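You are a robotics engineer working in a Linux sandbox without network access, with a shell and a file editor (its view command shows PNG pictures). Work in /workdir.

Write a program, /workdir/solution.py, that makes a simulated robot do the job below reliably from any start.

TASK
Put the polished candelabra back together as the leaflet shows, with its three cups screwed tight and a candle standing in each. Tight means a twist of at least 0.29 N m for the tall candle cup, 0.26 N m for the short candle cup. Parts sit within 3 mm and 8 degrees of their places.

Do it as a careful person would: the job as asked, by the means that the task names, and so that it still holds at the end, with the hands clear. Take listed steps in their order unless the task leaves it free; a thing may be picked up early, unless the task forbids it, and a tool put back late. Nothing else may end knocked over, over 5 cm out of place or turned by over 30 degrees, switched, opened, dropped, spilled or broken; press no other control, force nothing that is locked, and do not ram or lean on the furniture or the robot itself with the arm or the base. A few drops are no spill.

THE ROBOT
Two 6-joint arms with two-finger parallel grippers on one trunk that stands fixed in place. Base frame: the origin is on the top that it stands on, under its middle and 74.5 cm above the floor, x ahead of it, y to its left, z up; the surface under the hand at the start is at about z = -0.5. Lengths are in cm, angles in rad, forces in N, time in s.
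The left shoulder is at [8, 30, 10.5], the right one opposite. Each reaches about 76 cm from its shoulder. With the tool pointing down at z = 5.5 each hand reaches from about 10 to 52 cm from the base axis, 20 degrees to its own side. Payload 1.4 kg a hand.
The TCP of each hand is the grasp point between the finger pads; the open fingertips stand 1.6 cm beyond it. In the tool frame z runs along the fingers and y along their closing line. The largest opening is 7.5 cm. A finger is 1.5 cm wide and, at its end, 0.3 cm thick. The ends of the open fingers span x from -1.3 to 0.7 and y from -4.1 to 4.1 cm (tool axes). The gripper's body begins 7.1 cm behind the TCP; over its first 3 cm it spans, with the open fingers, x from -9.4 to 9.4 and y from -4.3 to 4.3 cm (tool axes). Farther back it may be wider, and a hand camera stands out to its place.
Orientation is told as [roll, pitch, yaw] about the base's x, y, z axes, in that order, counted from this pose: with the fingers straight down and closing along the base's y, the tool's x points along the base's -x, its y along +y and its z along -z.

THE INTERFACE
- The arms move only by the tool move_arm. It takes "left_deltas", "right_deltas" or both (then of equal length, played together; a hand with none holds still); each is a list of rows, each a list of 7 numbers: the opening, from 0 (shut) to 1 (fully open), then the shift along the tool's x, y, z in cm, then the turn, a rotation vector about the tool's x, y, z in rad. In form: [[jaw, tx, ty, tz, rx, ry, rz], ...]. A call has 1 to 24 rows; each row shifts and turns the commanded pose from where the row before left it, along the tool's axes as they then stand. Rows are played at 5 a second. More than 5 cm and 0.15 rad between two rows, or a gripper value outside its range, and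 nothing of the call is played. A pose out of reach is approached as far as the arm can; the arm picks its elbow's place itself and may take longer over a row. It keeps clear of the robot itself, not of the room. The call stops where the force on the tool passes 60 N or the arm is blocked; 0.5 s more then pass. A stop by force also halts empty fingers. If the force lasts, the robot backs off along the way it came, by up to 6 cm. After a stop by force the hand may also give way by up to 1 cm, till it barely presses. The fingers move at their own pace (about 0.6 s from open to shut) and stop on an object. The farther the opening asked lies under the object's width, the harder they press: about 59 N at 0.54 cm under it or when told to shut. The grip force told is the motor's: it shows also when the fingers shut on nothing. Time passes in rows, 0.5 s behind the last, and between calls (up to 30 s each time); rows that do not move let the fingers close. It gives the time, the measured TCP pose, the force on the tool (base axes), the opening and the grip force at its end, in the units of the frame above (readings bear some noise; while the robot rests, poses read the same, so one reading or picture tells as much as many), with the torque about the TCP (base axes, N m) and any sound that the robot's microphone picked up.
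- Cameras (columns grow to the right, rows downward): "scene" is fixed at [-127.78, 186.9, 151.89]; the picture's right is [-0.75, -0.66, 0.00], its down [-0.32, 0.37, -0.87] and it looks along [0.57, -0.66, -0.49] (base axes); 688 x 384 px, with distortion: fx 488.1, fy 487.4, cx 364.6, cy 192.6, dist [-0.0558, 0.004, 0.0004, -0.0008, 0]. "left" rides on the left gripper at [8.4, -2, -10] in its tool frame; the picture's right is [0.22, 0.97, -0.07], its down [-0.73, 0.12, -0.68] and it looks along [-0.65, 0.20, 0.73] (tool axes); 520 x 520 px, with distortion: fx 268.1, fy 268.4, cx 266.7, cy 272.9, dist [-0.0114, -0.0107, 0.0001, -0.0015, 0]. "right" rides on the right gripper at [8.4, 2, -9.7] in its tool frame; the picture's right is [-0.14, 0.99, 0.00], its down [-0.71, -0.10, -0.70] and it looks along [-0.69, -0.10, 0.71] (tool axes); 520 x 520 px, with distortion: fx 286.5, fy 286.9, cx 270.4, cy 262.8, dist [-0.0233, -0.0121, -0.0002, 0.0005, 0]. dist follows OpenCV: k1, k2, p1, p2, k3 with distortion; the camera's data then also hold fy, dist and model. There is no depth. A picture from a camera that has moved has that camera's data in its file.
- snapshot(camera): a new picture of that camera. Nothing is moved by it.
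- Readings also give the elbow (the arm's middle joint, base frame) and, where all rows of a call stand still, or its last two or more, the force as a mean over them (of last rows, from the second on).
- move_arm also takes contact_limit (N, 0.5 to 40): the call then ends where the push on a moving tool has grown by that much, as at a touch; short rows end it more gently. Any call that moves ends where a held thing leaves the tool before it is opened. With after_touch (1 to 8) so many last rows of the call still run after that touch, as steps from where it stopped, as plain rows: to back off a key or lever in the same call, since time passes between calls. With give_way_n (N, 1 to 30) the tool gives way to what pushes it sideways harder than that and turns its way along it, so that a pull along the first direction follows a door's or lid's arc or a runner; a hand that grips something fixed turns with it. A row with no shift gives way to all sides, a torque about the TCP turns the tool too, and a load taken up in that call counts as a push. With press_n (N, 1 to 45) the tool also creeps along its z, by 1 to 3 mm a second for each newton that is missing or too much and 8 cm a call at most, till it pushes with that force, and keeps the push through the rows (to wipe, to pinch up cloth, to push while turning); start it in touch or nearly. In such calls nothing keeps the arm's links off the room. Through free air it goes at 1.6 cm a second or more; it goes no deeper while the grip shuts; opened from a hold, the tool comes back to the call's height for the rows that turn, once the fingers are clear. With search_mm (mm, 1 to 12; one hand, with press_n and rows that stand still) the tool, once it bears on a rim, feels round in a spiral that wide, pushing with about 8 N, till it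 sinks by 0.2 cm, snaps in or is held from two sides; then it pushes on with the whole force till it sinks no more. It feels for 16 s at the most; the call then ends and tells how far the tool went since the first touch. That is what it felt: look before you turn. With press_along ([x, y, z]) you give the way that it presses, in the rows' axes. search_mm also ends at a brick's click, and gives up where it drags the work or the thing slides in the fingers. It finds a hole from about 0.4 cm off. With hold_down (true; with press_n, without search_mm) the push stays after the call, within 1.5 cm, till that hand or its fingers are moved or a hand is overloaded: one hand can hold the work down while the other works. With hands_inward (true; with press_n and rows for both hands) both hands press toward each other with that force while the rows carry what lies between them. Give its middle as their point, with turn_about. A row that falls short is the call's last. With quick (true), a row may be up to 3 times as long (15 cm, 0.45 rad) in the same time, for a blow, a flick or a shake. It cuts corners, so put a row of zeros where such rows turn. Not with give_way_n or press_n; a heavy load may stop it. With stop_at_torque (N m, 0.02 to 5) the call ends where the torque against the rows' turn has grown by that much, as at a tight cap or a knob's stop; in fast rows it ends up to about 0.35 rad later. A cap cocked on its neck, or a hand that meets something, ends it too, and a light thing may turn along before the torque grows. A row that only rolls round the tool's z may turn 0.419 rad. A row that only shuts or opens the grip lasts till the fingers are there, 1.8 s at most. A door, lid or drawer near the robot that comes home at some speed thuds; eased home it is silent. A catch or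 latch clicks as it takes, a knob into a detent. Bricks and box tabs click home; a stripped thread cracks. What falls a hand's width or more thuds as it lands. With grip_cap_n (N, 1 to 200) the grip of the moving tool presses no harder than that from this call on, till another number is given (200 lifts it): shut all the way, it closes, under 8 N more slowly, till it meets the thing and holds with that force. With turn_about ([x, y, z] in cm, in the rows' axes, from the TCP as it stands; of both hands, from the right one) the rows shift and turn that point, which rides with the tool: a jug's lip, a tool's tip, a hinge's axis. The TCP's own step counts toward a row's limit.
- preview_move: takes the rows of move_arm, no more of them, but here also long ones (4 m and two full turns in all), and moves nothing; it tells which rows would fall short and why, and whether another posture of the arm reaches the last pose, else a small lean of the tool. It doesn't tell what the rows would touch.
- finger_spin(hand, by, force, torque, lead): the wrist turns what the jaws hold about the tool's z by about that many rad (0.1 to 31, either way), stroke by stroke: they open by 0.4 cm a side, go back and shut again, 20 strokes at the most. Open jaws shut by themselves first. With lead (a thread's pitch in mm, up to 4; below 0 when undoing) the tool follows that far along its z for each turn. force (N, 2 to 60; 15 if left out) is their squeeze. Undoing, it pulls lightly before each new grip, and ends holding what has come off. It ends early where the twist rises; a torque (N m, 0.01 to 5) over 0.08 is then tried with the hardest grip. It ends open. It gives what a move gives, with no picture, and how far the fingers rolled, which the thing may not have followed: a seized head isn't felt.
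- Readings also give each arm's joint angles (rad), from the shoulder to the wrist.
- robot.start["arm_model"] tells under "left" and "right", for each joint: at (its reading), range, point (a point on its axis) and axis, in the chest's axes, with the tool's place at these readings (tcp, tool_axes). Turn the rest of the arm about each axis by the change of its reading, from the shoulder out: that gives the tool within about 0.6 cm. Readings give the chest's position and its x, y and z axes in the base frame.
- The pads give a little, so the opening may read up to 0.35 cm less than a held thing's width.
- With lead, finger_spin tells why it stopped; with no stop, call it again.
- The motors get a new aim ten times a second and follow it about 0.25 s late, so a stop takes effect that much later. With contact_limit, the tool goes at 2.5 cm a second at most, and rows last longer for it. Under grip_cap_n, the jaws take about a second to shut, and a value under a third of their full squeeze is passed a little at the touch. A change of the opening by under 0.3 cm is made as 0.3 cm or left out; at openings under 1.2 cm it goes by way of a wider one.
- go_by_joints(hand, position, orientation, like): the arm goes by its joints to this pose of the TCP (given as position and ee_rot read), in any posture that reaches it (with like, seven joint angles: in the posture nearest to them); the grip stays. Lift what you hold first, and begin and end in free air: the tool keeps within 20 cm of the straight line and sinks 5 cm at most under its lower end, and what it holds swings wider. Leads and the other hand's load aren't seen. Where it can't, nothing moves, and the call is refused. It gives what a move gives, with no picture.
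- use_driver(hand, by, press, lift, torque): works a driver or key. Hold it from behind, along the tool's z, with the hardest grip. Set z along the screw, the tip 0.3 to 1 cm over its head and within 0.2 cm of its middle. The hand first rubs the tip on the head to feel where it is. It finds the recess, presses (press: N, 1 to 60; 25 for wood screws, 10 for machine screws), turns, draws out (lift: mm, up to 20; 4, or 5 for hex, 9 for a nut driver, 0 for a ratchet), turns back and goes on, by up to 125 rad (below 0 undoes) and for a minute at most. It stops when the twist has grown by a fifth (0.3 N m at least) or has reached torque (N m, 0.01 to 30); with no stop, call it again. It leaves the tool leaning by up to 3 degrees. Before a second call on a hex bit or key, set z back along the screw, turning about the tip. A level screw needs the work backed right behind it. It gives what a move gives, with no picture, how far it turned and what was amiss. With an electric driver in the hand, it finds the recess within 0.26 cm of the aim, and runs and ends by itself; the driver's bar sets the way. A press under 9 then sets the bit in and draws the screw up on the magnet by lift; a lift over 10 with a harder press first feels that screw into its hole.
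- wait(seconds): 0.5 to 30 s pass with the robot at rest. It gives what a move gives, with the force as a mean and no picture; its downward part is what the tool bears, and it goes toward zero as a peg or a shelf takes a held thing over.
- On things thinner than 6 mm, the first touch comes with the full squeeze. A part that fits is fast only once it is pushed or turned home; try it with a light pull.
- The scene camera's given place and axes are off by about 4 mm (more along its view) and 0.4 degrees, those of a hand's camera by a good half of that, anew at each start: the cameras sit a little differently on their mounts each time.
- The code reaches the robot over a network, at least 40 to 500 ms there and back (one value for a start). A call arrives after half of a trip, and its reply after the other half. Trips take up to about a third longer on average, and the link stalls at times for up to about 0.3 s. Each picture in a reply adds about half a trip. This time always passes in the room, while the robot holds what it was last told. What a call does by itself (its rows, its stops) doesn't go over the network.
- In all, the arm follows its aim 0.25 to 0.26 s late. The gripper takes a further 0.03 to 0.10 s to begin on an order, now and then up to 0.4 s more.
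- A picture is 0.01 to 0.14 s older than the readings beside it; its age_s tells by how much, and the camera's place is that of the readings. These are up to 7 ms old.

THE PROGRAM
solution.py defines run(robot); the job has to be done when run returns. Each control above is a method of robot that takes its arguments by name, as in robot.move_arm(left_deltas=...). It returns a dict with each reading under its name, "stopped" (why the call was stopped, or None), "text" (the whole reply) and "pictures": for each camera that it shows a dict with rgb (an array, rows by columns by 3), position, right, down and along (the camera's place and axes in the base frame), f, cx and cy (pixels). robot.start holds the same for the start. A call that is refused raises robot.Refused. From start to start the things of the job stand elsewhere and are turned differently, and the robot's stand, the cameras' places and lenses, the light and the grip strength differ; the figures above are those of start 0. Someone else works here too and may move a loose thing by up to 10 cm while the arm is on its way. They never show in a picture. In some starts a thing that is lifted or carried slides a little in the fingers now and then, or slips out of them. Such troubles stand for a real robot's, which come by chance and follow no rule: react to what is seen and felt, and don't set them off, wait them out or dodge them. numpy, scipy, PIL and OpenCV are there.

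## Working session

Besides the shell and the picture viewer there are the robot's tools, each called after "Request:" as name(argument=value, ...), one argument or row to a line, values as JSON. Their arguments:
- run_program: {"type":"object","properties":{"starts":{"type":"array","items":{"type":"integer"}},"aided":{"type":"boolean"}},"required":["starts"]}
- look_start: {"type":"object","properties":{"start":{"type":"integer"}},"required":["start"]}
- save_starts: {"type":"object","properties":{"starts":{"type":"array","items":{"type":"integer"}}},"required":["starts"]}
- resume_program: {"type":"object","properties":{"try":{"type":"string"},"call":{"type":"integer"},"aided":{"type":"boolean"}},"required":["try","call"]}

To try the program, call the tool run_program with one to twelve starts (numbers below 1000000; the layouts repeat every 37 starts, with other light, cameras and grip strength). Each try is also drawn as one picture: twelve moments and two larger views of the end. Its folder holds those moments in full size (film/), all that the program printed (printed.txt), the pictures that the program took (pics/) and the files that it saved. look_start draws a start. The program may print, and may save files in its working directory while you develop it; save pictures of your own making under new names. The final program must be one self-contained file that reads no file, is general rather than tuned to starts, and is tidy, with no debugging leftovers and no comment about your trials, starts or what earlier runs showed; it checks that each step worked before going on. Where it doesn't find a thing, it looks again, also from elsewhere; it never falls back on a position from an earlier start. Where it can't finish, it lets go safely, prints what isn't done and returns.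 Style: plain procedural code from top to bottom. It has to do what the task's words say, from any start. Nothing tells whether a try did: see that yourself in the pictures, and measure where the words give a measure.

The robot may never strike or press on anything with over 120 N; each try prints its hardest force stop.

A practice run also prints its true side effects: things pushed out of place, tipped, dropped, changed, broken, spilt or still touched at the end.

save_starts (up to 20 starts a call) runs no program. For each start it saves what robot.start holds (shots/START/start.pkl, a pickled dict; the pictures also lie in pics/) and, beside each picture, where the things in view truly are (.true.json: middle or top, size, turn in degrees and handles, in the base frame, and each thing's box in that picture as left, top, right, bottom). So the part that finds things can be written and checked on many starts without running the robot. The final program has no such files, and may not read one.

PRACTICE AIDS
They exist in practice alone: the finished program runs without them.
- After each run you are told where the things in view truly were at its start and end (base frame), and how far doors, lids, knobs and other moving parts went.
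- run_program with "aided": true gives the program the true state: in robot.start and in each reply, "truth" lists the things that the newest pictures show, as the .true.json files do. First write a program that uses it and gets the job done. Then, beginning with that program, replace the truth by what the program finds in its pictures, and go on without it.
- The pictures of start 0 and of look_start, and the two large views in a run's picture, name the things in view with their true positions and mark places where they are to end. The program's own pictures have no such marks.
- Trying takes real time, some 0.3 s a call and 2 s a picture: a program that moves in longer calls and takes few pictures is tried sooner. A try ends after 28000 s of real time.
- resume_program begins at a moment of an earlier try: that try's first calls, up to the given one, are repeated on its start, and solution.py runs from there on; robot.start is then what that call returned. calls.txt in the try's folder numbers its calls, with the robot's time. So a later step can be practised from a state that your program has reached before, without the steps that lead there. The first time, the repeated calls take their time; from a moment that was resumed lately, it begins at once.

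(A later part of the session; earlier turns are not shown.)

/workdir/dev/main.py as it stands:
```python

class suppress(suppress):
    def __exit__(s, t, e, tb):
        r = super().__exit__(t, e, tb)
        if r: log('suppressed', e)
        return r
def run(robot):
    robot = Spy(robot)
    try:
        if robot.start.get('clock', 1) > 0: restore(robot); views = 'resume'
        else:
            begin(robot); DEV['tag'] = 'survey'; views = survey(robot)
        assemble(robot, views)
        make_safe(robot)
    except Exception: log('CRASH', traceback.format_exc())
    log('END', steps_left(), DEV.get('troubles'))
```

```bash
cd /workdir; cd dev; wc -l src/*.py wrap.py main.py; cat mk.sh
```

```text
  191 src/a_kin.py
  121 src/b_cal.py
   86 src/c_shape.py
   52 src/d_models.py
  181 src/e_see.py
  159 src/f_find.py
  138 src/g_room.py
  165 src/h_move.py
  142 src/i_grip.py
  155 src/j_fetch.py
  257 src/k_mount.py
  183 src/l_run.py
   62 wrap.py
   16 main.py
 1908 total
#!/bin/sh
cd /workdir/dev; (echo "import os; os.environ['OMP_NUM_THREADS']='1'"; cat src/*.py wrap.py $1) > ../solution.py; python3 -c "
import time;t=time.time();exec(open('/workdir/solution.py').read());print('ok',round(time.time()-t,1))"
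```

```bash
cd /workdir/dev; cat src/a_kin.py src/b_cal.py src/c_shape.py src/d_models.py
```

```text
"""Puts the candelabra together: stem, arm, tall cup, drip pans, short cups, candles.

Lengths are in cm and angles in rad. A pose is a pair (position, rotation matrix) in the base frame.
"""
from contextlib import suppress
from functools import cache
from itertools import islice

import cv2
import numpy as np
from scipy import ndimage
from scipy.sparse.csgraph import dijkstra
from scipy.spatial import ConvexHull
from scipy.spatial.distance import cdist
from scipy.spatial.transform import Rotation


class Trouble(Exception):
    """A step did not go as planned."""


class NoWay(Trouble):
    """An arm has no free way to a pose, and has not moved."""


# ---------------------------------------------------------------- geometry

UP = np.array([0.0, 0.0, 1.0])
DOWN = np.diag([-1.0, 1.0, -1.0])


def norm(v):
    return np.linalg.norm(v, axis=-1)


def unit(v):
    v = np.asarray(v, float)
    return v / np.maximum(norm(v), 1e-9)[..., None]


def turn(vector):
    return Rotation.from_rotvec(vector).as_matrix()


def turn_vector(R):
    return Rotation.from_matrix(R).as_rotvec()


def about(axis, angle):
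    """Rotations about the x (0), y (1) or z (2) axis."""
    angle = np.asarray(angle, float)
    R = np.zeros(angle.shape + (3, 3))
    j, k = (axis + 1) % 3, (axis + 2) % 3
    R[..., axis, axis] = 1
    R[..., j, j] = R[..., k, k] = np.cos(angle)
    R[..., k, j] = np.sin(angle)
    R[..., j, k] = -np.sin(angle)
    return R


def inverse(R):
    return np.swapaxes(R, -1, -2)


def angle_between(a, b):
    return np.arccos(np.clip((unit(a) * unit(b)).sum(-1), -1, 1))


def swing(a, b):
    """The shortest rotation that takes direction a to direction b."""
    return turn(unit(np.cross(a, b) + [1e-12, 0, 0]) * angle_between(a, b))


def heading(v):
    return np.arctan2(v[..., 1], v[..., 0])


def wrap(angle, period=2 * np.pi):
    return (angle + period / 2) % period - period / 2


def grid(*axes):
    return [g.ravel() for g in np.meshgrid(*axes, indexing='ij')]


# ---------------------------------------------------------------- the arms

SIDE = {'left': 1.0, 'right': -1.0}
OTHER = {'left': 'right', 'right': 'left'}
UPPER_ARM, FOREARM, FOREARM_BEND, WRIST = 26.40, 25.226, 0.2403, 7.40
TCP_FROM_WRIST = np.array([4.40, 0.0, 16.63])
JOINT_LOW = np.array([-2.5, -1.536, 0.035, -1.536, -1.536, -2.059])
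JOINT_HIGH = np.array([2.5, 2.059, 3.054, 1.536, 1.536, 2.059])

# What the readings miss, for each arm: six joint offsets, six joint flexes (per N m),
# the shift and turn of the camera on its bracket, and a shift and turn of the whole arm.
ERROR_MEAN = np.r_[np.zeros(6), np.radians([0, 0.04, 0.06, 0.22, 0.6, 0.1]), np.zeros(12)]
ERROR_SPREAD = np.r_[np.radians([3, 0.7, 0.7, 3, 3, 3, 0.01, 0.03, 0.05, 0.12, 0.25, 0.4]),
                     0.3, 0.25, 0.3, np.radians([0.25, 0.25, 0.25]), 1.5, 1.5, 1.5, np.radians([0.3, 0.3, 0.01])]
ERROR = {hand: ERROR_MEAN.copy() for hand in SIDE}
MOUNT = {}


def shoulder(hand):
    return np.array([6.0, 30.0 * SIDE[hand], 10.5])


def mirrored(hand, q):
    """Joint angles of the right arm, for either arm."""
    s = -SIDE[hand]
    return np.asarray(q) * [s, 1, 1, 1, s, s]


def forward(hand, q):
    """Tool position, tool rotation and the places of the joints."""
    a = np.moveaxis(np.asarray(q, float), -1, 0)
    out = np.stack([np.cos(a[0]), np.sin(a[0]), 0 * a[0]], -1)
    pitch = a[1] + a[2] + a[3]
    joints = [shoulder(hand) + 2 * out]
    for length, lean in (UPPER_ARM, a[1]), (FOREARM, a[1] + a[2] - FOREARM_BEND), (WRIST, pitch):
        joints.append(joints[-1] + length * (np.sin(lean)[..., None] * out + np.cos(lean)[..., None] * UP))
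    R = about(2, a[0]) @ about(1, pitch - np.pi) @ about(0, -a[4]) @ DOWN @ about(2, a[5])
    return joints[-1] + R @ TCP_FROM_WRIST, R, np.stack(joints, -2)


def backward(hand, p, R):
    """Joint angles for a tool pose; out of reach, the elbow comes out straight."""
    w = p - R @ TCP_FROM_WRIST - shoulder(hand)
    M = about(2, -heading(w)) @ R @ DOWN
    pitch = np.arctan2(M[..., 0, 2], M[..., 2, 2]) + np.pi
    r = norm(w[..., :2]) - 2 - WRIST * np.sin(pitch)
    z = w[..., 2] - WRIST * np.cos(pitch)
    bend = np.arccos(np.clip((r * r + z * z - UPPER_ARM ** 2 - FOREARM ** 2) / (2 * UPPER_ARM * FOREARM), -1, 1))
    lean = np.arctan2(r, z) - np.arctan2(FOREARM * np.sin(bend), UPPER_ARM + FOREARM * np.cos(bend))
    elbow = bend + FOREARM_BEND
    return np.stack([heading(w), lean, elbow, pitch - lean - elbow, np.arcsin(np.clip(M[..., 1, 2], -1, 1)),
                     -np.arctan2(M[..., 1, 0], M[..., 1, 1])], -1)


def gravity_torques(hand, q):
    _, R, joints = forward(hand, q)
    j = np.moveaxis(joints, -2, 0)
    masses = [((j[0] + j[1]) / 2, 1.47), ((j[1] + j[2]) / 2, 0.98), (0.3 * j[2] + 0.7 * j[3], 0.47),
              (j[3] + R @ [0, 0, 2.0], 0.4), (j[3] + R @ [1.5, 0, 8.0], 0.75)]
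    across = about(2, q[..., 0])[..., 1]
    axes = [across, across, across, (R @ about(2, -q[..., 5]))[..., 0], R[..., 2]]
    torques = np.zeros(q.shape)
    for k, axis in enumerate(axes):
        lever = sum((centre - j[min(k, 3)]) * mass for centre, mass in masses[k:])
        torques[..., k + 1] = 0.0981 * (lever[..., 0] * axis[..., 1] - lever[..., 1] * axis[..., 0])
    return torques


def joint_errors(hand, q, error):
    return error[:6] + error[6:12] * gravity_torques(hand, q)


def link_angles(hand, p, R):
    """The angles at which the links truly stand with the tool at a pose."""
    lean = turn(ERROR[hand][21:])
    return backward(hand, (p - ERROR[hand][18:21] - shoulder(hand)) @ lean + shoulder(hand), lean.T @ R)


def motor_angles(hand, p, R):
    """What the motors have to read for the tool to be truly at a pose."""
    q = link_angles(hand, p, R)
    return q - joint_errors(hand, q - ERROR[hand][:6], ERROR[hand])


def true_pose(hand, q):
    p, R, _ = forward(hand, q + joint_errors(hand, q, ERROR[hand]))
    lean = turn(ERROR[hand][21:])
    return (p - shoulder(hand)) @ lean.T + shoulder(hand) + ERROR[hand][18:21], lean @ R


def joint_margin(hand, p, R):
    """How far the joints stay from their ends and from a straight elbow; below 0 out of reach."""
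    q = link_angles(hand, p, R)
    both = np.stack([q, q - ERROR[hand][:6]])
    return np.minimum(np.minimum(both - JOINT_LOW, JOINT_HIGH - both).min(-1).min(0), (q[..., 2] - 0.55) / 2)


def camera_pose(hand, p, R, error):
    return p + R @ (MOUNT[hand][0] + error[12:15]), R @ turn(error[15:18]) @ MOUNT[hand][1]


def read_pose(reply, hand):
    R = Rotation.from_euler('xyz', reply[hand + '_ee_rot']).as_matrix() @ DOWN
    return np.array(reply[hand + '_position'], float), R


# ---------------------------------------------------------------- pictures and calibration

def picture_axes(picture):
    return Rotation.from_matrix(np.c_[picture['right'], picture['down'], picture['along']]).as_matrix()


def note_mount(reply, hand):
    p, R = read_pose(reply, hand)
    picture = reply['pictures'][hand]
    MOUNT[hand] = R.T @ (picture['position'] - p), R.T @ picture_axes(picture)


def make_view(hand, picture, width):
    """A hand's picture without distortion, with the true poses of its camera and tool."""
    lens = np.array([[picture['f'], 0, picture['cx']], [0, picture.get('fy', picture['f']), picture['cy']], [0, 0, 1]])
    distortion, size = np.array(picture.get('dist', np.zeros(5)), float), picture['rgb'].shape[1::-1]
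    K = cv2.getOptimalNewCameraMatrix(lens, distortion, size, 0)[0]
    maps = cv2.initUndistortRectifyMap(lens, distortion, None, K, size, cv2.CV_32FC1)
    R = picture_axes(picture) @ MOUNT[hand][1].T
    view = {'hand': hand, 'K': K, 'width': width, 'q': backward(hand, picture['position'] - R @ MOUNT[hand][0], R),
            'rgb': cv2.remap(np.ascontiguousarray(picture['rgb']), *maps, cv2.INTER_CUBIC,
                             borderMode=cv2.BORDER_REPLICATE)}
    place_view(view, np.zeros(6))
    return view


def place_view(view, play):
    view['play'] = play
    view['tool'] = true_pose(view['hand'], view['q'] + play)
    view['p'], view['R'] = camera_pose(view['hand'], *view['tool'], ERROR[view['hand']])


def project(view, points):
    """Pixels and depths of points."""
    c = (points - view['p']) @ view['R'] @ view['K'].T
    return c[..., :2] / np.maximum(c[..., 2:], 0.3), c[..., 2]


def rays(view, pixels):
    """Directions of pixels, in the camera's axes."""
    return unit(np.c_[pixels, np.ones(len(pixels))] @ np.linalg.inv(view['K']).T)


def matched_rays(views):
    """For each two views that overlap: their numbers and the rays to the spots that both show."""
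    sift = cv2.SIFT_create(contrastThreshold=0.012, nfeatures=2500)
    spots, looks, pairs = [], [], []
    for view in views:
        grey = cv2.cvtColor(view['rgb'], cv2.COLOR_RGB2GRAY)
        keys, look = sift.detectAndCompute(cv2.normalize(grey, None, 0, 255, cv2.NORM_MINMAX), None)
        spots.append(rays(view, np.array([key.pt for key in keys]) - 0.25))
        looks.append(np.sqrt(look / np.maximum(look.sum(1, keepdims=True), 1)))
    for i, first in enumerate(views):
        for j, second in enumerate(views[:i]):
            alike = looks[i] @ looks[j].T
            own, partner = np.arange(len(alike)), alike.argmax(1)
            best, mutual = alike[own, partner], alike.argmax(0)[partner] == own
            alike[own, partner] = 0
            a, b = spots[i], spots[j][partner]
            miss = np.cross(a @ first['R'].T, b @ second['R'].T) @ unit(first['p'] - second['p'])
            keep = mutual & (1 - best < 0.65 * (1 - alike.max(1))) & (np.abs(miss) < 0.2) & (norm(a - b) > 0.02)
            if keep.sum() < 20:
                continue
            a, b = a[keep], b[keep]
            _, inliers = cv2.findEssentialMat(a[:, :2] / a[:, 2:], b[:, :2] / b[:, 2:], np.eye(3), cv2.RANSAC,
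                                              0.999, 0.004)
            if inliers is not None and np.count_nonzero(inliers) >= 15:
                pairs.append((i, j, a[inliers[:, 0] > 0], b[inliers[:, 0] > 0]))
    return pairs


def camera_slopes(view, play):
    """How a view's camera shifts and turns with its arm's errors (24) and the play of its joints (6)."""
    hand = view['hand']
    q = view['q'] + play
    steps = np.vstack([np.zeros(6), 1e-5 * np.eye(6)])
    p, R = camera_pose(hand, *true_pose(hand, q + steps), ERROR[hand])
    joints = np.c_[p[1:] - p[0], turn_vector(R[1:] @ R[0].T)].T / 1e-5
    return np.c_[joints, joints * gravity_torques(hand, q), np.kron(np.eye(2), view['tool'][1]),
                 np.eye(6, 3), np.c_[np.cross(np.eye(3), p[0] - shoulder(hand)), np.eye(3)].T], joints


def calibrate(views):
    """Finds the arms' errors that make the rays of matched spots meet. Gives the typical miss in rad."""
    pairs = matched_rays(views)
    n = len(views)
    mean = np.r_[ERROR_MEAN, ERROR_MEAN, np.zeros(6 * n)]
    trust = 1 / np.r_[ERROR_SPREAD, ERROR_SPREAD, np.tile(np.radians([0.06, 0.04, 0.04, 0.08, 0.1, 0.12]), n)] ** 2
    x = mean.copy()
    for step in range(26):
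        ERROR['left'], ERROR['right'] = x[:24].copy(), x[24:48].copy()
        slopes = np.zeros((6 * n, len(x)))
        for k, view in enumerate(views):
            own, arm = slice(48 + 6 * k, 54 + 6 * k), slice(0, 24) if view['hand'] == 'left' else slice(24, 48)
            place_view(view, x[own])
            slopes[6 * k:6 * k + 6, arm], slopes[6 * k:6 * k + 6, own] = camera_slopes(view, x[own])
        H, g, misses = np.zeros((6 * n, 6 * n)), np.zeros(6 * n), [[1.0]]
        for k, view in enumerate(views):
            # The fingertips are never far from where they are read; that ties the pictures to the base frame.
            J = np.c_[np.eye(3), np.cross(np.eye(3), view['tool'][0] - view['p']).T]
            H[6 * k:6 * k + 6, 6 * k:6 * k + 6] = J.T @ J
            g[6 * k:6 * k + 6] = J.T @ (view['tool'][0] - forward(view['hand'], view['q'])[0])
        tolerance = max(0.0012, 0.06 * 0.75 ** step)
        for i, j, a, b in pairs:
            a, b, t = a @ views[i]['R'].T, b @ views[j]['R'].T, views[i]['p'] - views[j]['p']
            ab, bt, ta = np.cross(a, b), np.cross(b, t), np.cross(t, a)
            size = np.hypot(norm(bt), norm(ta))
            miss = ab @ t / size
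            grow = (miss / size)[:, None]
            shift = ab - grow * (np.cross(a, ta) + np.cross(bt, b))
            J = np.c_[shift, np.cross(a, bt) - grow * (a @ t)[:, None] * ta,
                      -shift, np.cross(b, ta) + grow * (b @ t)[:, None] * bt] / size[:, None]
            weight = min(1.0, 60 / len(miss)) / (tolerance ** 2 + miss ** 2)
            index = np.r_[6 * i:6 * i + 6, 6 * j:6 * j + 6]
            H[np.ix_(index, index)] += J.T @ (J * weight[:, None])
            g[index] += J.T @ (weight * miss)
            misses.append(np.abs(miss))
        x -= np.linalg.solve(slopes.T @ H @ slopes + np.diag(trust), slopes.T @ g + trust * (x - mean))
    return np.median(np.concatenate(misses))


# ---------------------------------------------------------------- shapes
# A shape is a union of convex pieces. A thing is a shape with a place 'p', a rotation 'R' and a 'size'.

BRASS, STEEL, DARK, WAX, WOOD = range(5)


def circle(radius, z, x=0.0, sides=32):
    a = np.arange(sides) * 2 * np.pi / sides
    radius *= 2 / (1 + np.cos(np.pi / sides))
    return np.c_[x + radius * np.cos(a), radius * np.sin(a), np.full(sides, z)]


def rectangle(half_x, half_y, z):
    return np.array([[half_x, half_y, z], [-half_x, half_y, z], [-half_x, -half_y, z], [half_x, -half_y, z]])


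def block(low, high, material):
    return [(np.array(grid(*zip(low, high)), float).T, material)]


def lathe(profile, material, x=0.0):
    """The convex pieces of a turned part, from its (radius, height) pairs."""
    runs = [[profile[0]]]
    for before, (r, z), after in zip(profile, profile[1:], profile[2:] + [None]):
        runs[-1].append((r, z))
        if after and (r - before[0]) * (after[1] - z) < (z - before[1]) * (after[0] - r):
            runs.append([(r, z)])
    return [(np.vstack([circle(r, z, x) for r, z in run]), material) for run in runs if run[-1][1] > run[0][1]]


def tube(path, radius, material):
    pieces = []
    for a, b in zip(np.array(path[:-1], float), np.array(path[1:], float)):
        ring = circle(radius, 0, sides=16) @ swing(UP, b - a).T
        pieces.append((np.vstack([ring + a, ring + b]), material))
    return pieces


def make_shape(pieces, marks=(), spacing=0.22):
    """Face planes for casting rays, and points along the edges for outlines.

    Marks are level loops on top faces, such as holes, each with the material that lies around it.
    """
    planes, edges = [], []
    for corners, material in pieces:
        hull = ConvexHull(corners)
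        faces = hull.equations
        planes.append(np.unique(faces.round(4), axis=0))
        for i, k in zip(*np.nonzero(hull.neighbors > np.arange(len(faces))[:, None])):
            j = hull.neighbors[i, k]
            if faces[i, :3] @ faces[j, :3] < 0.99999:
                a, b = corners[np.delete(hull.simplices[i], k)]
                edges.append((a, b, faces[i], faces[j], faces[i, :3] + faces[j, :3], material, 0))
    for loop, material in marks:
        for a, b in zip(loop, np.roll(loop, -1, 0)):
            edges.append((a, b, [0, 0, 1, -a[2] - 1], [0, 0, 0, -1], np.cross(UP, b - a), material, 1))
    rows = []
    for a, b, *rest in edges:
        count = max(1, round(norm(b - a) / spacing))
        rows += [np.hstack([a + (b - a) * (k + 0.5) / count, (b - a) / count, *rest]) for k in range(count)]
    rows = np.array(rows)
    corners = np.vstack([corners for corners, _ in pieces + list(marks)])
    middle = (corners.min(0) + corners.max(0)) / 2
    return {'planes': np.vstack(planes), 'starts': np.cumsum([0] + [len(p) for p in planes[:-1]]),
            'materials': np.array([material for _, material in pieces]),
            'middle': middle, 'half': corners.max(0) - middle, 'radius': norm(corners - middle).max(),
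            'points': rows[:, :3], 'steps': rows[:, 3:6], 'faces': rows[:, 6:14].reshape(-1, 2, 4),
            'outward': unit(rows[:, 14:17]), 'material': rows[:, 17].astype(int), 'mark': rows[:, 18] > 0}


def make_thing(kind, p, R, size=1.0):
    return {'kind': kind, 'p': np.array(p, float), 'R': np.array(R, float), 'size': size}


def to_world(thing, points):
    return thing['p'] + thing['size'] * np.asarray(points, float) @ thing['R'].T


def to_local(thing, points):
    return (points - thing['p']) @ thing['R'] / thing['size']


def middle_of(thing):
    return to_world(thing, SHAPES[thing['kind']]['middle'])


BOARD_HALF, BOARD_THICKNESS = (33.45, 16.25), 0.85
RACK = (16.1, 7.5, 0.0), (32.6, 11.4, 2.35)
PROFILES = {
    'stem': [(1.52, 0), (1.52, 0.45), (1.15, 0.8), (1.62, 1.45), (1.78, 2.05), (1.6, 2.85), (1.2, 3.9), (1.0, 4.9),
             (1.42, 5.35), (1.42, 5.72)],
    'tall cup': [(1.22, 0), (1.22, 0.5), (0.82, 0.95), (0.82, 1.9), (2.36, 2.52), (2.36, 2.76), (1.42, 2.85), (1.42, 4.9),
                 (1.52, 4.97), (1.52, 5.2)],
    'short cup': [(1.03, 0), (1.03, 0.35), (0.75, 0.6), (0.75, 1.15), (1.25, 1.5), (1.42, 1.9), (1.42, 3.5), (1.52, 3.57), (1.52, 3.8)],
    'pan': [(1.66, 0), (2.5, 0.58), (2.5, 1.16)],
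    'candle': [(1.0, 0), (1.0, 9.85), (0.4, 11.48)],
}
BORES = {'stem': 0.72, 'tall cup': 1.12, 'short cup': 1.12, 'pan': 2.22}
SHAPES = {kind: make_shape(lathe(PROFILES[kind], BRASS), [(circle(bore, PROFILES[kind][-1][1]), BRASS)])
          for kind, bore in BORES.items()}
SHAPES['candle'] = make_shape(lathe(PROFILES['candle'], WAX))
SHAPES['board'] = make_shape(block(*RACK, WOOD), [(rectangle(32.33, 15.09, 0.13), WOOD)], spacing=1.0)

COLLAR_TOP, SQUARE_TOP, ROD_TOP = 3.08, 9.7, 11.18
SHAPES['foot'] = make_shape(
    block((-5.3, -5.3, 0), (5.3, 5.3, 1.38), DARK)
    + lathe([(4.45, 1.38), (4.45, 1.72), (3.23, 2.47), (1.78, 2.77), (1.78, COLLAR_TOP)], BRASS)
    + block((-0.47, -0.47, COLLAR_TOP), (0.47, 0.47, SQUARE_TOP), STEEL) + lathe([(0.37, SQUARE_TOP), (0.37, ROD_TOP)], STEEL))

HUB_HALF, HUB_TOP, STUD_X, STUD_TOP = 1.35, 1.12, 8.4, 2.49
SCROLL = np.array([[x, 1.6 * np.sin(2 * np.pi * (x - 1.15) / 6.4), 0.55] for x in (1.3, 2, 2.5, 3, 3.5, 5.2, 5.7, 6.2, 6.7, 7.4)])
SHAPES['arm'] = make_shape(
    block((-HUB_HALF, -HUB_HALF, 0), (HUB_HALF, HUB_HALF, HUB_TOP), BRASS)
    + [piece for s in (1, -1) for piece in tube(SCROLL * [s, s, 1], 0.41, BRASS)
       + lathe([(1.1, 0), (1.41, 0.45), (1.41, HUB_TOP)], BRASS, s * STUD_X)
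       + lathe([(0.24, HUB_TOP), (0.24, STUD_TOP)], STEEL, s * STUD_X)],
    [(rectangle(0.525, 0.525, HUB_TOP), BRASS)])

# Around the board: the board itself, the table, the leaning leaflet, the laundry and the high side table.
SHAPES['room'] = make_shape(
    block((-33.45, -16.25, -9), (33.45, 16.25, 0), WOOD) + block((-99, -99, -30), (99, 99, -BOARD_THICKNESS), WOOD)
    + [(np.array([[x, y, z] for x in (-38, 38) for y, z in ((17.2, -1), (32.8, 27), (50, 27), (50, -1))]), WOOD)]
    + block((43, -32, -1), (80, 3, 6.5), WOOD) + block((-99, -60, -1), (-54, 60, 60), WOOD), spacing=50)
SHAPES['mast'] = make_shape(lathe([(5.6, 0), (5.4, 7), (3.7, 8), (3.3, 12)], DARK) + tube([(0, 0, 10), (-4, 0, 45)], 2.2, DARK),
                            spacing=50)
SHAPES['plate'] = make_shape(block((-3.75, -11, 0), (3.75, 11, 1.1), DARK), spacing=0.5)
SHAPES['plinth'] = make_shape(block((-3.75, -11, -2), (3.75, 11, 5.3), DARK), spacing=50)
SHAPES['column'] = make_shape(tube([(0, 0, 0), (0, 0, 12)], 4.3, DARK), spacing=50)
FINGER = [(np.array([[0.7, 0, 1.5], [-0.5, 0, 1.5], [0.7, 0.3, 1.5], [-0.5, 0.3, 1.5], [0.7, 0.8, -1.2], [-3.0, 0.7, -1.2],
                     [0.7, 0.2, -6.0], [0.7, 1.2, -6.0], [-7.5, 0.2, -6.0], [-7.5, 1.2, -6.0]]), DARK),
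          (np.array([[0.7, 0.1, -1.2], [0.7, 0.8, -1.2], [-2.5, 0.5, -1.2], [0.7, 2.4, -5.2], [0.7, 2.4, -7.3],
                     [0.7, 0.3, -7.3], [-4.0, 2.4, -7.3], [-4.0, 0.3, -7.3]]), DARK)]
FINGER += block((-9.4, 0.2, -6.0), (-5.0, 1.4, -4.5), DARK)
SHAPES['finger'] = make_shape(FINGER, spacing=3)
SHAPES['palm'] = make_shape(block((-9.4, -4.4, -10), (0.9, 4.4, -6.3), DARK) + tube([(-4.4, 0, -10), (-4.4, 0, -20)], 3.6, DARK)
                            + tube([(-2, 0, -11.5), (9, 0, -11.5)], 1.5, DARK), spacing=3)
```

```bash
cd /workdir/dev; cat src/e_see.py src/f_find.py
```

```text
# ---------------------------------------------------------------- fitting shapes to pictures

WHITE, WOOD_YELLOW = {}, {}
RANDOM = np.random.default_rng(0)


def leeway(sideways, upward, lean=1e-4, yaw=1e-4, size=1e-4):
    """How far a fit may move a thing."""
    return np.array([sideways, sideways, upward, lean, lean, yaw, size])


def hand_things(p, R, width):
    """A hand, as things that hide others."""
    return [make_thing('palm', p, R)] + [make_thing('finger', p + R[:, 1] * s * width / 2, R * [1, s, 1]) for s in (1, -1)]


def cast(origin, directions, things):
    """How far rays go till they meet one of the things, and the material there (-1 for none)."""
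    distance, material = np.full(len(directions), np.inf), np.full(len(directions), -1)
    for thing in things:
        shape = SHAPES[thing['kind']]
        o, d = to_local(thing, origin), directions @ thing['R']
        near = np.nonzero(norm(np.cross(d, shape['middle'] - o)) < shape['radius'])[0]
        if len(near) == 0:
            continue
        slope = (shape['planes'][:, :3] @ d[near].T).astype(np.float32) + 1e-12
        t = -(shape['planes'] @ np.r_[o, 1]).astype(np.float32)[:, None] / slope
        enter = np.maximum.reduceat(np.where(slope < 0, t, 0), shape['starts'])
        leave = np.minimum.reduceat(np.where(slope > 0, t, np.inf), shape['starts'])
        enter = np.where(enter < leave, enter * thing['size'], np.inf)
        closer = enter.min(0) < distance[near]
        distance[near[closer]] = enter.min(0)[closer]
        material[near[closer]] = shape['materials'][enter.argmin(0)[closer]]
    return distance, material


def sample(image, pixels):
    flat = pixels.reshape(-1, 2).astype(np.float32)
    padded = np.resize(flat, (len(flat) // 1000 + 1, 1000, 2))
    values = cv2.remap(image, padded, None, cv2.INTER_LINEAR)
    return values.reshape((-1,) + image.shape[2:])[:len(flat)].reshape(pixels.shape[:-1] + image.shape[2:]).astype(np.float32)


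def tints(view):
    """How yellow and how red each pixel is."""
    r, g, b = cv2.split((cv2.GaussianBlur(view['rgb'].astype(np.float32), (0, 0), 0.6) + 4) / WHITE[view['hand']])
    return np.log((r + g) / (2 * b)), np.log(r / g)


def ramp(values, low, high):
    return np.clip((values - low) / (high - low), 0, 1)


def mark_open(view, things):
    """Notes where none of the things hides the picture."""
    rows, columns = view['rgb'].shape[:2]
    v, u = np.mgrid[4:rows:8, 4:columns:8]
    directions = rays(view, np.c_[u.ravel(), v.ravel()]) @ view['R'].T
    hidden = cast(view['p'], directions, things)[1].reshape(u.shape) >= 0
    view['open'] = (cv2.resize(hidden.astype(np.float32), (columns, rows)) == 0).astype(np.uint8)


def mark_colours(view):
    """Notes where the picture shows brass and the red of the candles."""
    yellow, red = tints(view)
    wood = WOOD_YELLOW[view['hand']]
    stripe = ramp(red - 0.55 * yellow, 0.15, 0.4)
    view['brass'] = (255 * ramp(yellow, wood + 0.06, wood + 0.26) * (1 - stripe)).astype(np.uint8)
    view['red'] = (255 * stripe).astype(np.uint8)


def part_outline(view, thing, others, around):
    """The points of a thing's outline that a view shows, with their outward normals in the picture."""
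    shape = SHAPES[thing['kind']]
    facing = shape['faces'] @ np.r_[to_local(thing, view['p']), 1] > 0
    index = np.nonzero(facing[:, 0] != facing[:, 1])[0]
    points = to_world(thing, shape['points'][index])
    pixels, depth = project(view, points)
    inside = (depth > 2) & (pixels > 6).all(1) & (pixels < np.array(view['rgb'].shape[1::-1]) - 7).all(1)
    if around is not None:
        inside &= norm(points - around) < 2.5
    index, points, pixels = index[inside], points[inside], pixels[inside]
    along = project(view, points + shape['steps'][index] @ thing['R'].T)[0] - pixels
    outward = project(view, points + 0.05 * shape['outward'][index] @ thing['R'].T)[0] - pixels
    normals = unit(along[:, ::-1] * [1, -1])
    normals *= np.where((normals * outward).sum(1) < 0, -1, 1)[:, None]
    distance, behind = cast(view['p'], rays(view, pixels + 0.8 * normals) @ view['R'].T, others + view['hands'])
    material, mark = shape['material'][index], shape['mark'][index]
    seen = (distance > norm(points - view['p']) - 0.25 * (1 + mark)) & (mark | (behind != material))
    brass_side = ~mark * (1.0 * (material == BRASS) - (behind == BRASS))
    return {'points': points[seen], 'pixels': pixels[seen], 'normals': normals[seen], 'brass side': brass_side[seen],
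            'mark': mark[seen], 'length': np.minimum(norm(along[seen]), 5)}


def load_of(thing):
    """The things that ride on a thing; its 'load' holds them in its own frame."""
    return [dict(part, p=to_world(thing, part['p']), R=thing['R'] @ part['R']) for part in thing.get('load', ())]


def outline(view, thing, others, around=None):
    """The outline of a thing together with its load."""
    parts = [thing] + load_of(thing)
    edges = [part_outline(view, part, parts + others, around) for part in parts]
    return {key: np.concatenate([edge[key] for edge in edges]) for key in edges[0]}


def edge_scores(view, edge, reach):
    """How much the picture looks like the thing's edge at steps across its outline."""
    offsets = np.arange(-reach - 2.5, reach + 2.6, 0.5)
    pixels = edge['pixels'][:, None] + offsets[:, None] * edge['normals'][:, None]
    colour = sample(view['rgb'], pixels)
    change = norm(colour[:, 6:-4] - colour[:, 4:-6])
    brass = ndimage.uniform_filter1d(sample(view['brass'], pixels) / 255, 3, axis=1)
    side = edge['brass side'][:, None]
    change *= np.where(side != 0, 0.25 + 0.75 * np.clip(side * (brass[:, 1:-9] - brass[:, 9:-1]), 0, 1), 1)
    return offsets[5:-5], (change / (change.max(1, keepdims=True) + 5)) ** 2


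def fit(thing, views, others, spread, reaches=(8, 4, 3), around=None, prior=None):
    """Moves a thing till its outline lies on the views' edges."""
    start, thing = prior or thing, dict(thing)
    trust = 1 / np.asarray(spread, float) ** 2
    for reach in reaches:
        pivot = middle_of(thing)
        slopes, scores, weights = [], [], []
        for view in views:
            edge = outline(view, thing, list(others), around)
            if len(edge['points']) < 5:
                continue
            offsets, score = edge_scores(view, edge, reach)
            moved = project(view, edge['points'][:, None] + 1e-3 * np.eye(3))[0] - edge['pixels'][:, None]
            push, lever = (moved * edge['normals'][:, None]).sum(2) / 1e-3, edge['points'] - pivot
            slopes.append(np.c_[push, np.cross(lever, push), (lever * push).sum(1)])
            scores.append(score)
            weights.append(edge['length'] / 5)
        if not slopes:
            break
        J, scores, weights = np.vstack(slopes), np.vstack(scores), np.concatenate(weights)
        gone = np.r_[pivot - middle_of(start), turn_vector(thing['R'] @ start['R'].T), thing['size'] / start['size'] - 1]
        x = np.zeros(7)
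        for blur in np.geomspace(reach / 1.5, max(0.8, reach / 5), 8):
            pull = scores * np.exp(-0.5 * ((offsets - (J @ x)[:, None]) / blur) ** 2)
            mass = pull.sum(1) + 1e-9
            w = weights * mass / (mass + 1) / blur ** 2
            x = np.linalg.solve(J.T @ (J * w[:, None]) + np.diag(trust), J.T @ (w * (pull @ offsets) / mass) - trust * gone)
        R = turn(x[3:6])
        thing.update(p=pivot + x[:3] + (1 + x[6]) * R @ (thing['p'] - pivot), R=R @ thing['R'], size=thing['size'] * (1 + x[6]))
    return thing


def likeness(thing, views, others=()):
    """The share of a thing's outer outline that the views bear out."""
    found, total = 0.0, 10.0
    for view in views:
        edge = outline(view, thing, list(others))
        if len(edge['points']) >= 5:
            offsets, scores = edge_scores(view, edge, 5)
            sharp = ramp(scores[:, np.abs(offsets) <= 1].max(1), 0.15, 0.65)
            inside, outside = (sample(view['brass'], edge['pixels'] + step * edge['normals']) / 255 for step in (-1.5, 3))
            side = edge['brass side']
            agree = np.where(side != 0, (sharp + ramp(side * (inside - outside), 0.1, 0.5)) / 2, sharp)
            length = edge['length'] * ~edge['mark']
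            found += length @ agree
            total += length.sum()
    return found / total


def find_again(thing, views, others, spread, good=0.7):
    """Fits a thing that may have slid or turned a little. Gives it with its likeness."""
    best = fit(thing, views, others, spread, (10, 6, 3, 2))
    rating = likeness(best, views, others)
    for _ in range(16 if rating < good else 0):
        change = RANDOM.normal(size=7) * spread
        pivot, R = middle_of(thing), turn(change[3:6])
        guess = dict(thing, p=pivot + change[:3] + R @ (thing['p'] - pivot), R=R @ thing['R'])
        other = fit(guess, views, others, spread, (12, 8, 5, 3, 2), prior=thing)
        if likeness(other, views, others) > rating + 0.06:
            best, rating = other, likeness(other, views, others)
    return best, rating


# ---------------------------------------------------------------- finding things

def seen_values(view, image, points):
    """An image's values at points in the room; nan where the view does not show them."""
    pixels, depth = project(view, points)
    return np.where((depth > 2) & (sample(view['open'], pixels) > 0), sample(image, pixels), np.nan)


def mean_seen(views, images, points, doubt=0.01):
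    total, count = np.zeros(points.shape[:-1]), np.zeros(points.shape[:-1])
    for view, image in zip(views, images):
        values = seen_values(view, image, points)
        total += np.nan_to_num(values)
        count += np.isfinite(values)
    return total / (count + doubt)


def find_board(views):
    """Finds the green board, and from it the colours in which each camera shows grey and wood."""
    for hand in SIDE:
        own = [view for view in views if view['hand'] == hand]
        grey = np.median([view['rgb'][view['open'] == 0].mean(0) + 4 for view in own], 0)
        WHITE[hand] = (grey / grey[1]).astype(np.float32)
    yellows = [tints(view)[0] for view in views]
    x, y = np.mgrid[5:62:0.5, -60:60:0.5]
    top = np.stack([x, y, 0 * x + 0.3], -1)
    green = mean_seen(views, [(tints(view)[1] < -0.04).astype(np.uint8) for view in views], top) > 0.5
    labels, _ = ndimage.label(ndimage.binary_opening(green, iterations=2))
    mat = labels == np.bincount(labels.ravel())[1:].argmax() + 1
    centre, sides, angle = cv2.minAreaRect(np.c_[x[mat], y[mat]].astype(np.float32))
    yaw = wrap(np.radians(angle) + (np.pi / 2 if sides[0] > sides[1] else 0), np.pi) - np.pi / 2
    board = make_thing('board', [*centre, 0.3], about(2, yaw), max(sides) / 64.2)
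    local = to_local(board, top)
    table = ((np.abs(local[..., 0]) > 35) | (local[..., 1] < -18)) & (np.abs(local[..., 0]) < 43) & (local[..., 1] < 14) & (x > 11)
    for hand in SIDE:
        WOOD_YELLOW[hand] = np.nanpercentile([seen_values(view, yellow, top[table])
                                              for view, yellow in zip(views, yellows) if view['hand'] == hand], 65)
    for view in views:
        mark_colours(view)
    return fit(board, views, [], leeway(2, 2, 0.05, 0.1, 0.05), (10, 6, 3))


def level_frame(board, views):
    """Turns the calibrated frame about the board's middle till the board lies level in it."""
    R = swing(board['R'][:, 2], UP)
    for hand, error in ERROR.items():
        error[18:21] = R @ (shoulder(hand) + error[18:21] - board['p']) + board['p'] - shoulder(hand)
        error[21:] = turn_vector(R @ turn(error[21:]))
    for view in views:
        place_view(view, view['play'])
    board['R'] = R @ board['R']


# How far the axis of each kind leans when it rests on a level surface.
RESTS = {'stem': (0, 96, 180), 'tall cup': (0, 66, 110, 180), 'short cup': (0, 82, 180), 'pan': (0, 180), 'arm': (0, 180),
         'candle': (0, 90), 'foot': (0,)}
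CELL = 0.4


def resting_turns(kind):
    if kind == 'arm':
        return [about(2, yaw) @ about(0, np.radians(lean)) for lean in RESTS[kind] for yaw in np.radians(np.arange(0, 180, 4))]
    counts = {lean: 4 * (kind == 'foot') or (1 if lean % 180 == 0 else 16) for lean in RESTS[kind]}
    whole = np.pi / 2 if kind == 'foot' else 2 * np.pi
    return [about(2, whole * k / count) @ about(1, np.radians(lean)) for lean, count in counts.items() for k in range(count)]


def resting(kind, R, spot, size):
    """A thing that rests with its middle over a spot."""
    shape = SHAPES[kind]
    return make_thing(kind, spot - size * np.r_[(R @ shape['middle'])[:2], (shape['points'] @ R[2]).min()], R, size)


@cache
def body_and_halo(kind):
    """Points inside a shape, and points just around it."""
    shape = SHAPES[kind]
    points = shape['middle'] + (shape['half'] + 1) * np.random.default_rng(0).uniform(-1, 1, (6000, 3))
    distance = distance_to([make_thing(kind, [0, 0, 0], np.eye(3))], points)
    if kind == 'foot':
        distance[(np.abs(points[:, 2] - 2.2) > 0.9) & (distance < 0)] = 0.5
    return points[distance < -0.1][:80], points[(distance > 0.3) & (distance < 0.9)][:120]


def nearest_views(views, point, count=5):
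    showing = [view for view in views if np.isfinite(seen_values(view, view['open'], point[None]))[0]]
    return sorted(showing, key=lambda view: norm(view['p'] - point))[:count]


def guesses(kind, votes, corner, board):
    """Poses, best first, at which a kind of thing would fill the cells that show its colour."""
    thick = ndimage.binary_dilation(ndimage.uniform_filter(votes, 2).max(2) > 0.3, iterations=2)
    thick[:28], thick[-28:], thick[:, :28], thick[:, -28:] = False, False, False, False
    cells = np.argwhere(thick)
    beyond = (np.abs(to_local(board, corner + CELL * np.c_[cells, 0 * cells[:, 0]])[:, :2]) - BOARD_HALF).max(1)
    cells = np.vstack([np.c_[cells, np.full(len(cells), level)][where] for level, where in ((1, beyond > -1), (3, beyond < 2))])
    if len(cells) == 0:
        return
    things = [resting(kind, R, np.zeros(3), board['size']) for R in resting_turns(kind)]
    strides = np.array(votes.strides) // votes.itemsize
    fill = np.array([[votes.take((cells @ strides)[:, None] + np.rint(to_world(thing, points) / CELL).astype(int) @ strides).mean(1)
                      for points in body_and_halo(kind)] for thing in things])
    rating = fill[:, 0] - fill[:, 1]
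    while rating.max() > 0.1:
        near = norm(cells[:, :2] - cells[rating.max(0).argmax(), :2]) * CELL < 2.2
        best = np.argsort(-rating[:, near].max(1))[:3]
        for k in {0, *best, np.argmin([thing['R'][:2, 2] @ things[best[0]]['R'][:2, 2] for thing in things])}:
            yield dict(things[k], p=things[k]['p'] + corner + CELL * cells[near][rating[k, near].argmax()])
        rating[:, near] = 0


def judged(guess, views, others):
    """A guess fitted to the views, with a rating that counts against unlikely ways to rest."""
    nearest = nearest_views(views, middle_of(guess))
    lean = 0.4 if abs(guess['R'][2, 2]) < 0.9 else 0.015
    thing = fit(guess, nearest, others, leeway(1, 0.3, lean, 0.4), (7, 4, 2))
    return likeness(thing, nearest, others) - 0.15 * (thing['R'][2, 2] < -0.6), thing


def either_way_round(thing, views, others):
    """A thing, or if it lies and fits better so, the same turned end for end."""
    if abs(thing['R'][2, 2]) > 0.9:
        return thing
    R = about(2, np.pi) @ thing['R']
    p = middle_of(thing) - thing['size'] * R @ SHAPES[thing['kind']]['middle']
    tries = [thing] + [dict(thing, p=p + shift * R[:, 2], R=R) for shift in (-1, 0, 1)]
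    return max((judged(guess, views, others) for guess in tries), key=lambda pair: pair[0])[1]


def overlap(a, b):
    return distance_to([a], to_world(b, body_and_halo(b['kind'])[0])).min() < -0.15


def find_things(views, kinds, board, known):
    """Finds things of the listed kinds in what the known things leave open of the views."""
    for view in views:
        mark_open(view, view['hands'] + known)
    corner = np.array([-6, board['p'][1] - 58, board['p'][2] - 3 * CELL])
    cells = corner + CELL * np.moveaxis(np.mgrid[:185, :290, :20], 0, -1)
    local = to_local(board, cells)
    in_reach = (cells[..., 0] > 5) & (local[..., 0] > -47) & (local[..., 0] < 43) & (local[..., 1] < 18.5) & (local[..., 2] < 6.3)
    candidates = []
    for colour in 'brass', 'red':
        wanted = [kind for kind in kinds if (kind == 'candle') == (colour == 'red')]
        if wanted:
            votes = np.zeros(in_reach.shape, np.float32)
            votes[in_reach] = mean_seen(views, [view[colour] for view in views], cells[in_reach], 0.5) / 255
            candidates += [judged(guess, views, known) for kind in sorted(set(wanted))
                           for guess in islice(guesses(kind, votes, corner, board), 5 * len(wanted) + 10)]
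    found, missing = [], list(kinds)
    for rating, thing in sorted(candidates, key=lambda candidate: -candidate[0] - 0.2 * (candidate[1]['kind'] == 'arm')):
        if rating > 0.45 and thing['kind'] in missing and not any(overlap(thing, other) or overlap(other, thing) for other in found):
            found.append(either_way_round(thing, views, known + found))
            missing.remove(thing['kind'])
    for view in views:
        mark_open(view, view['hands'])
    return found
```

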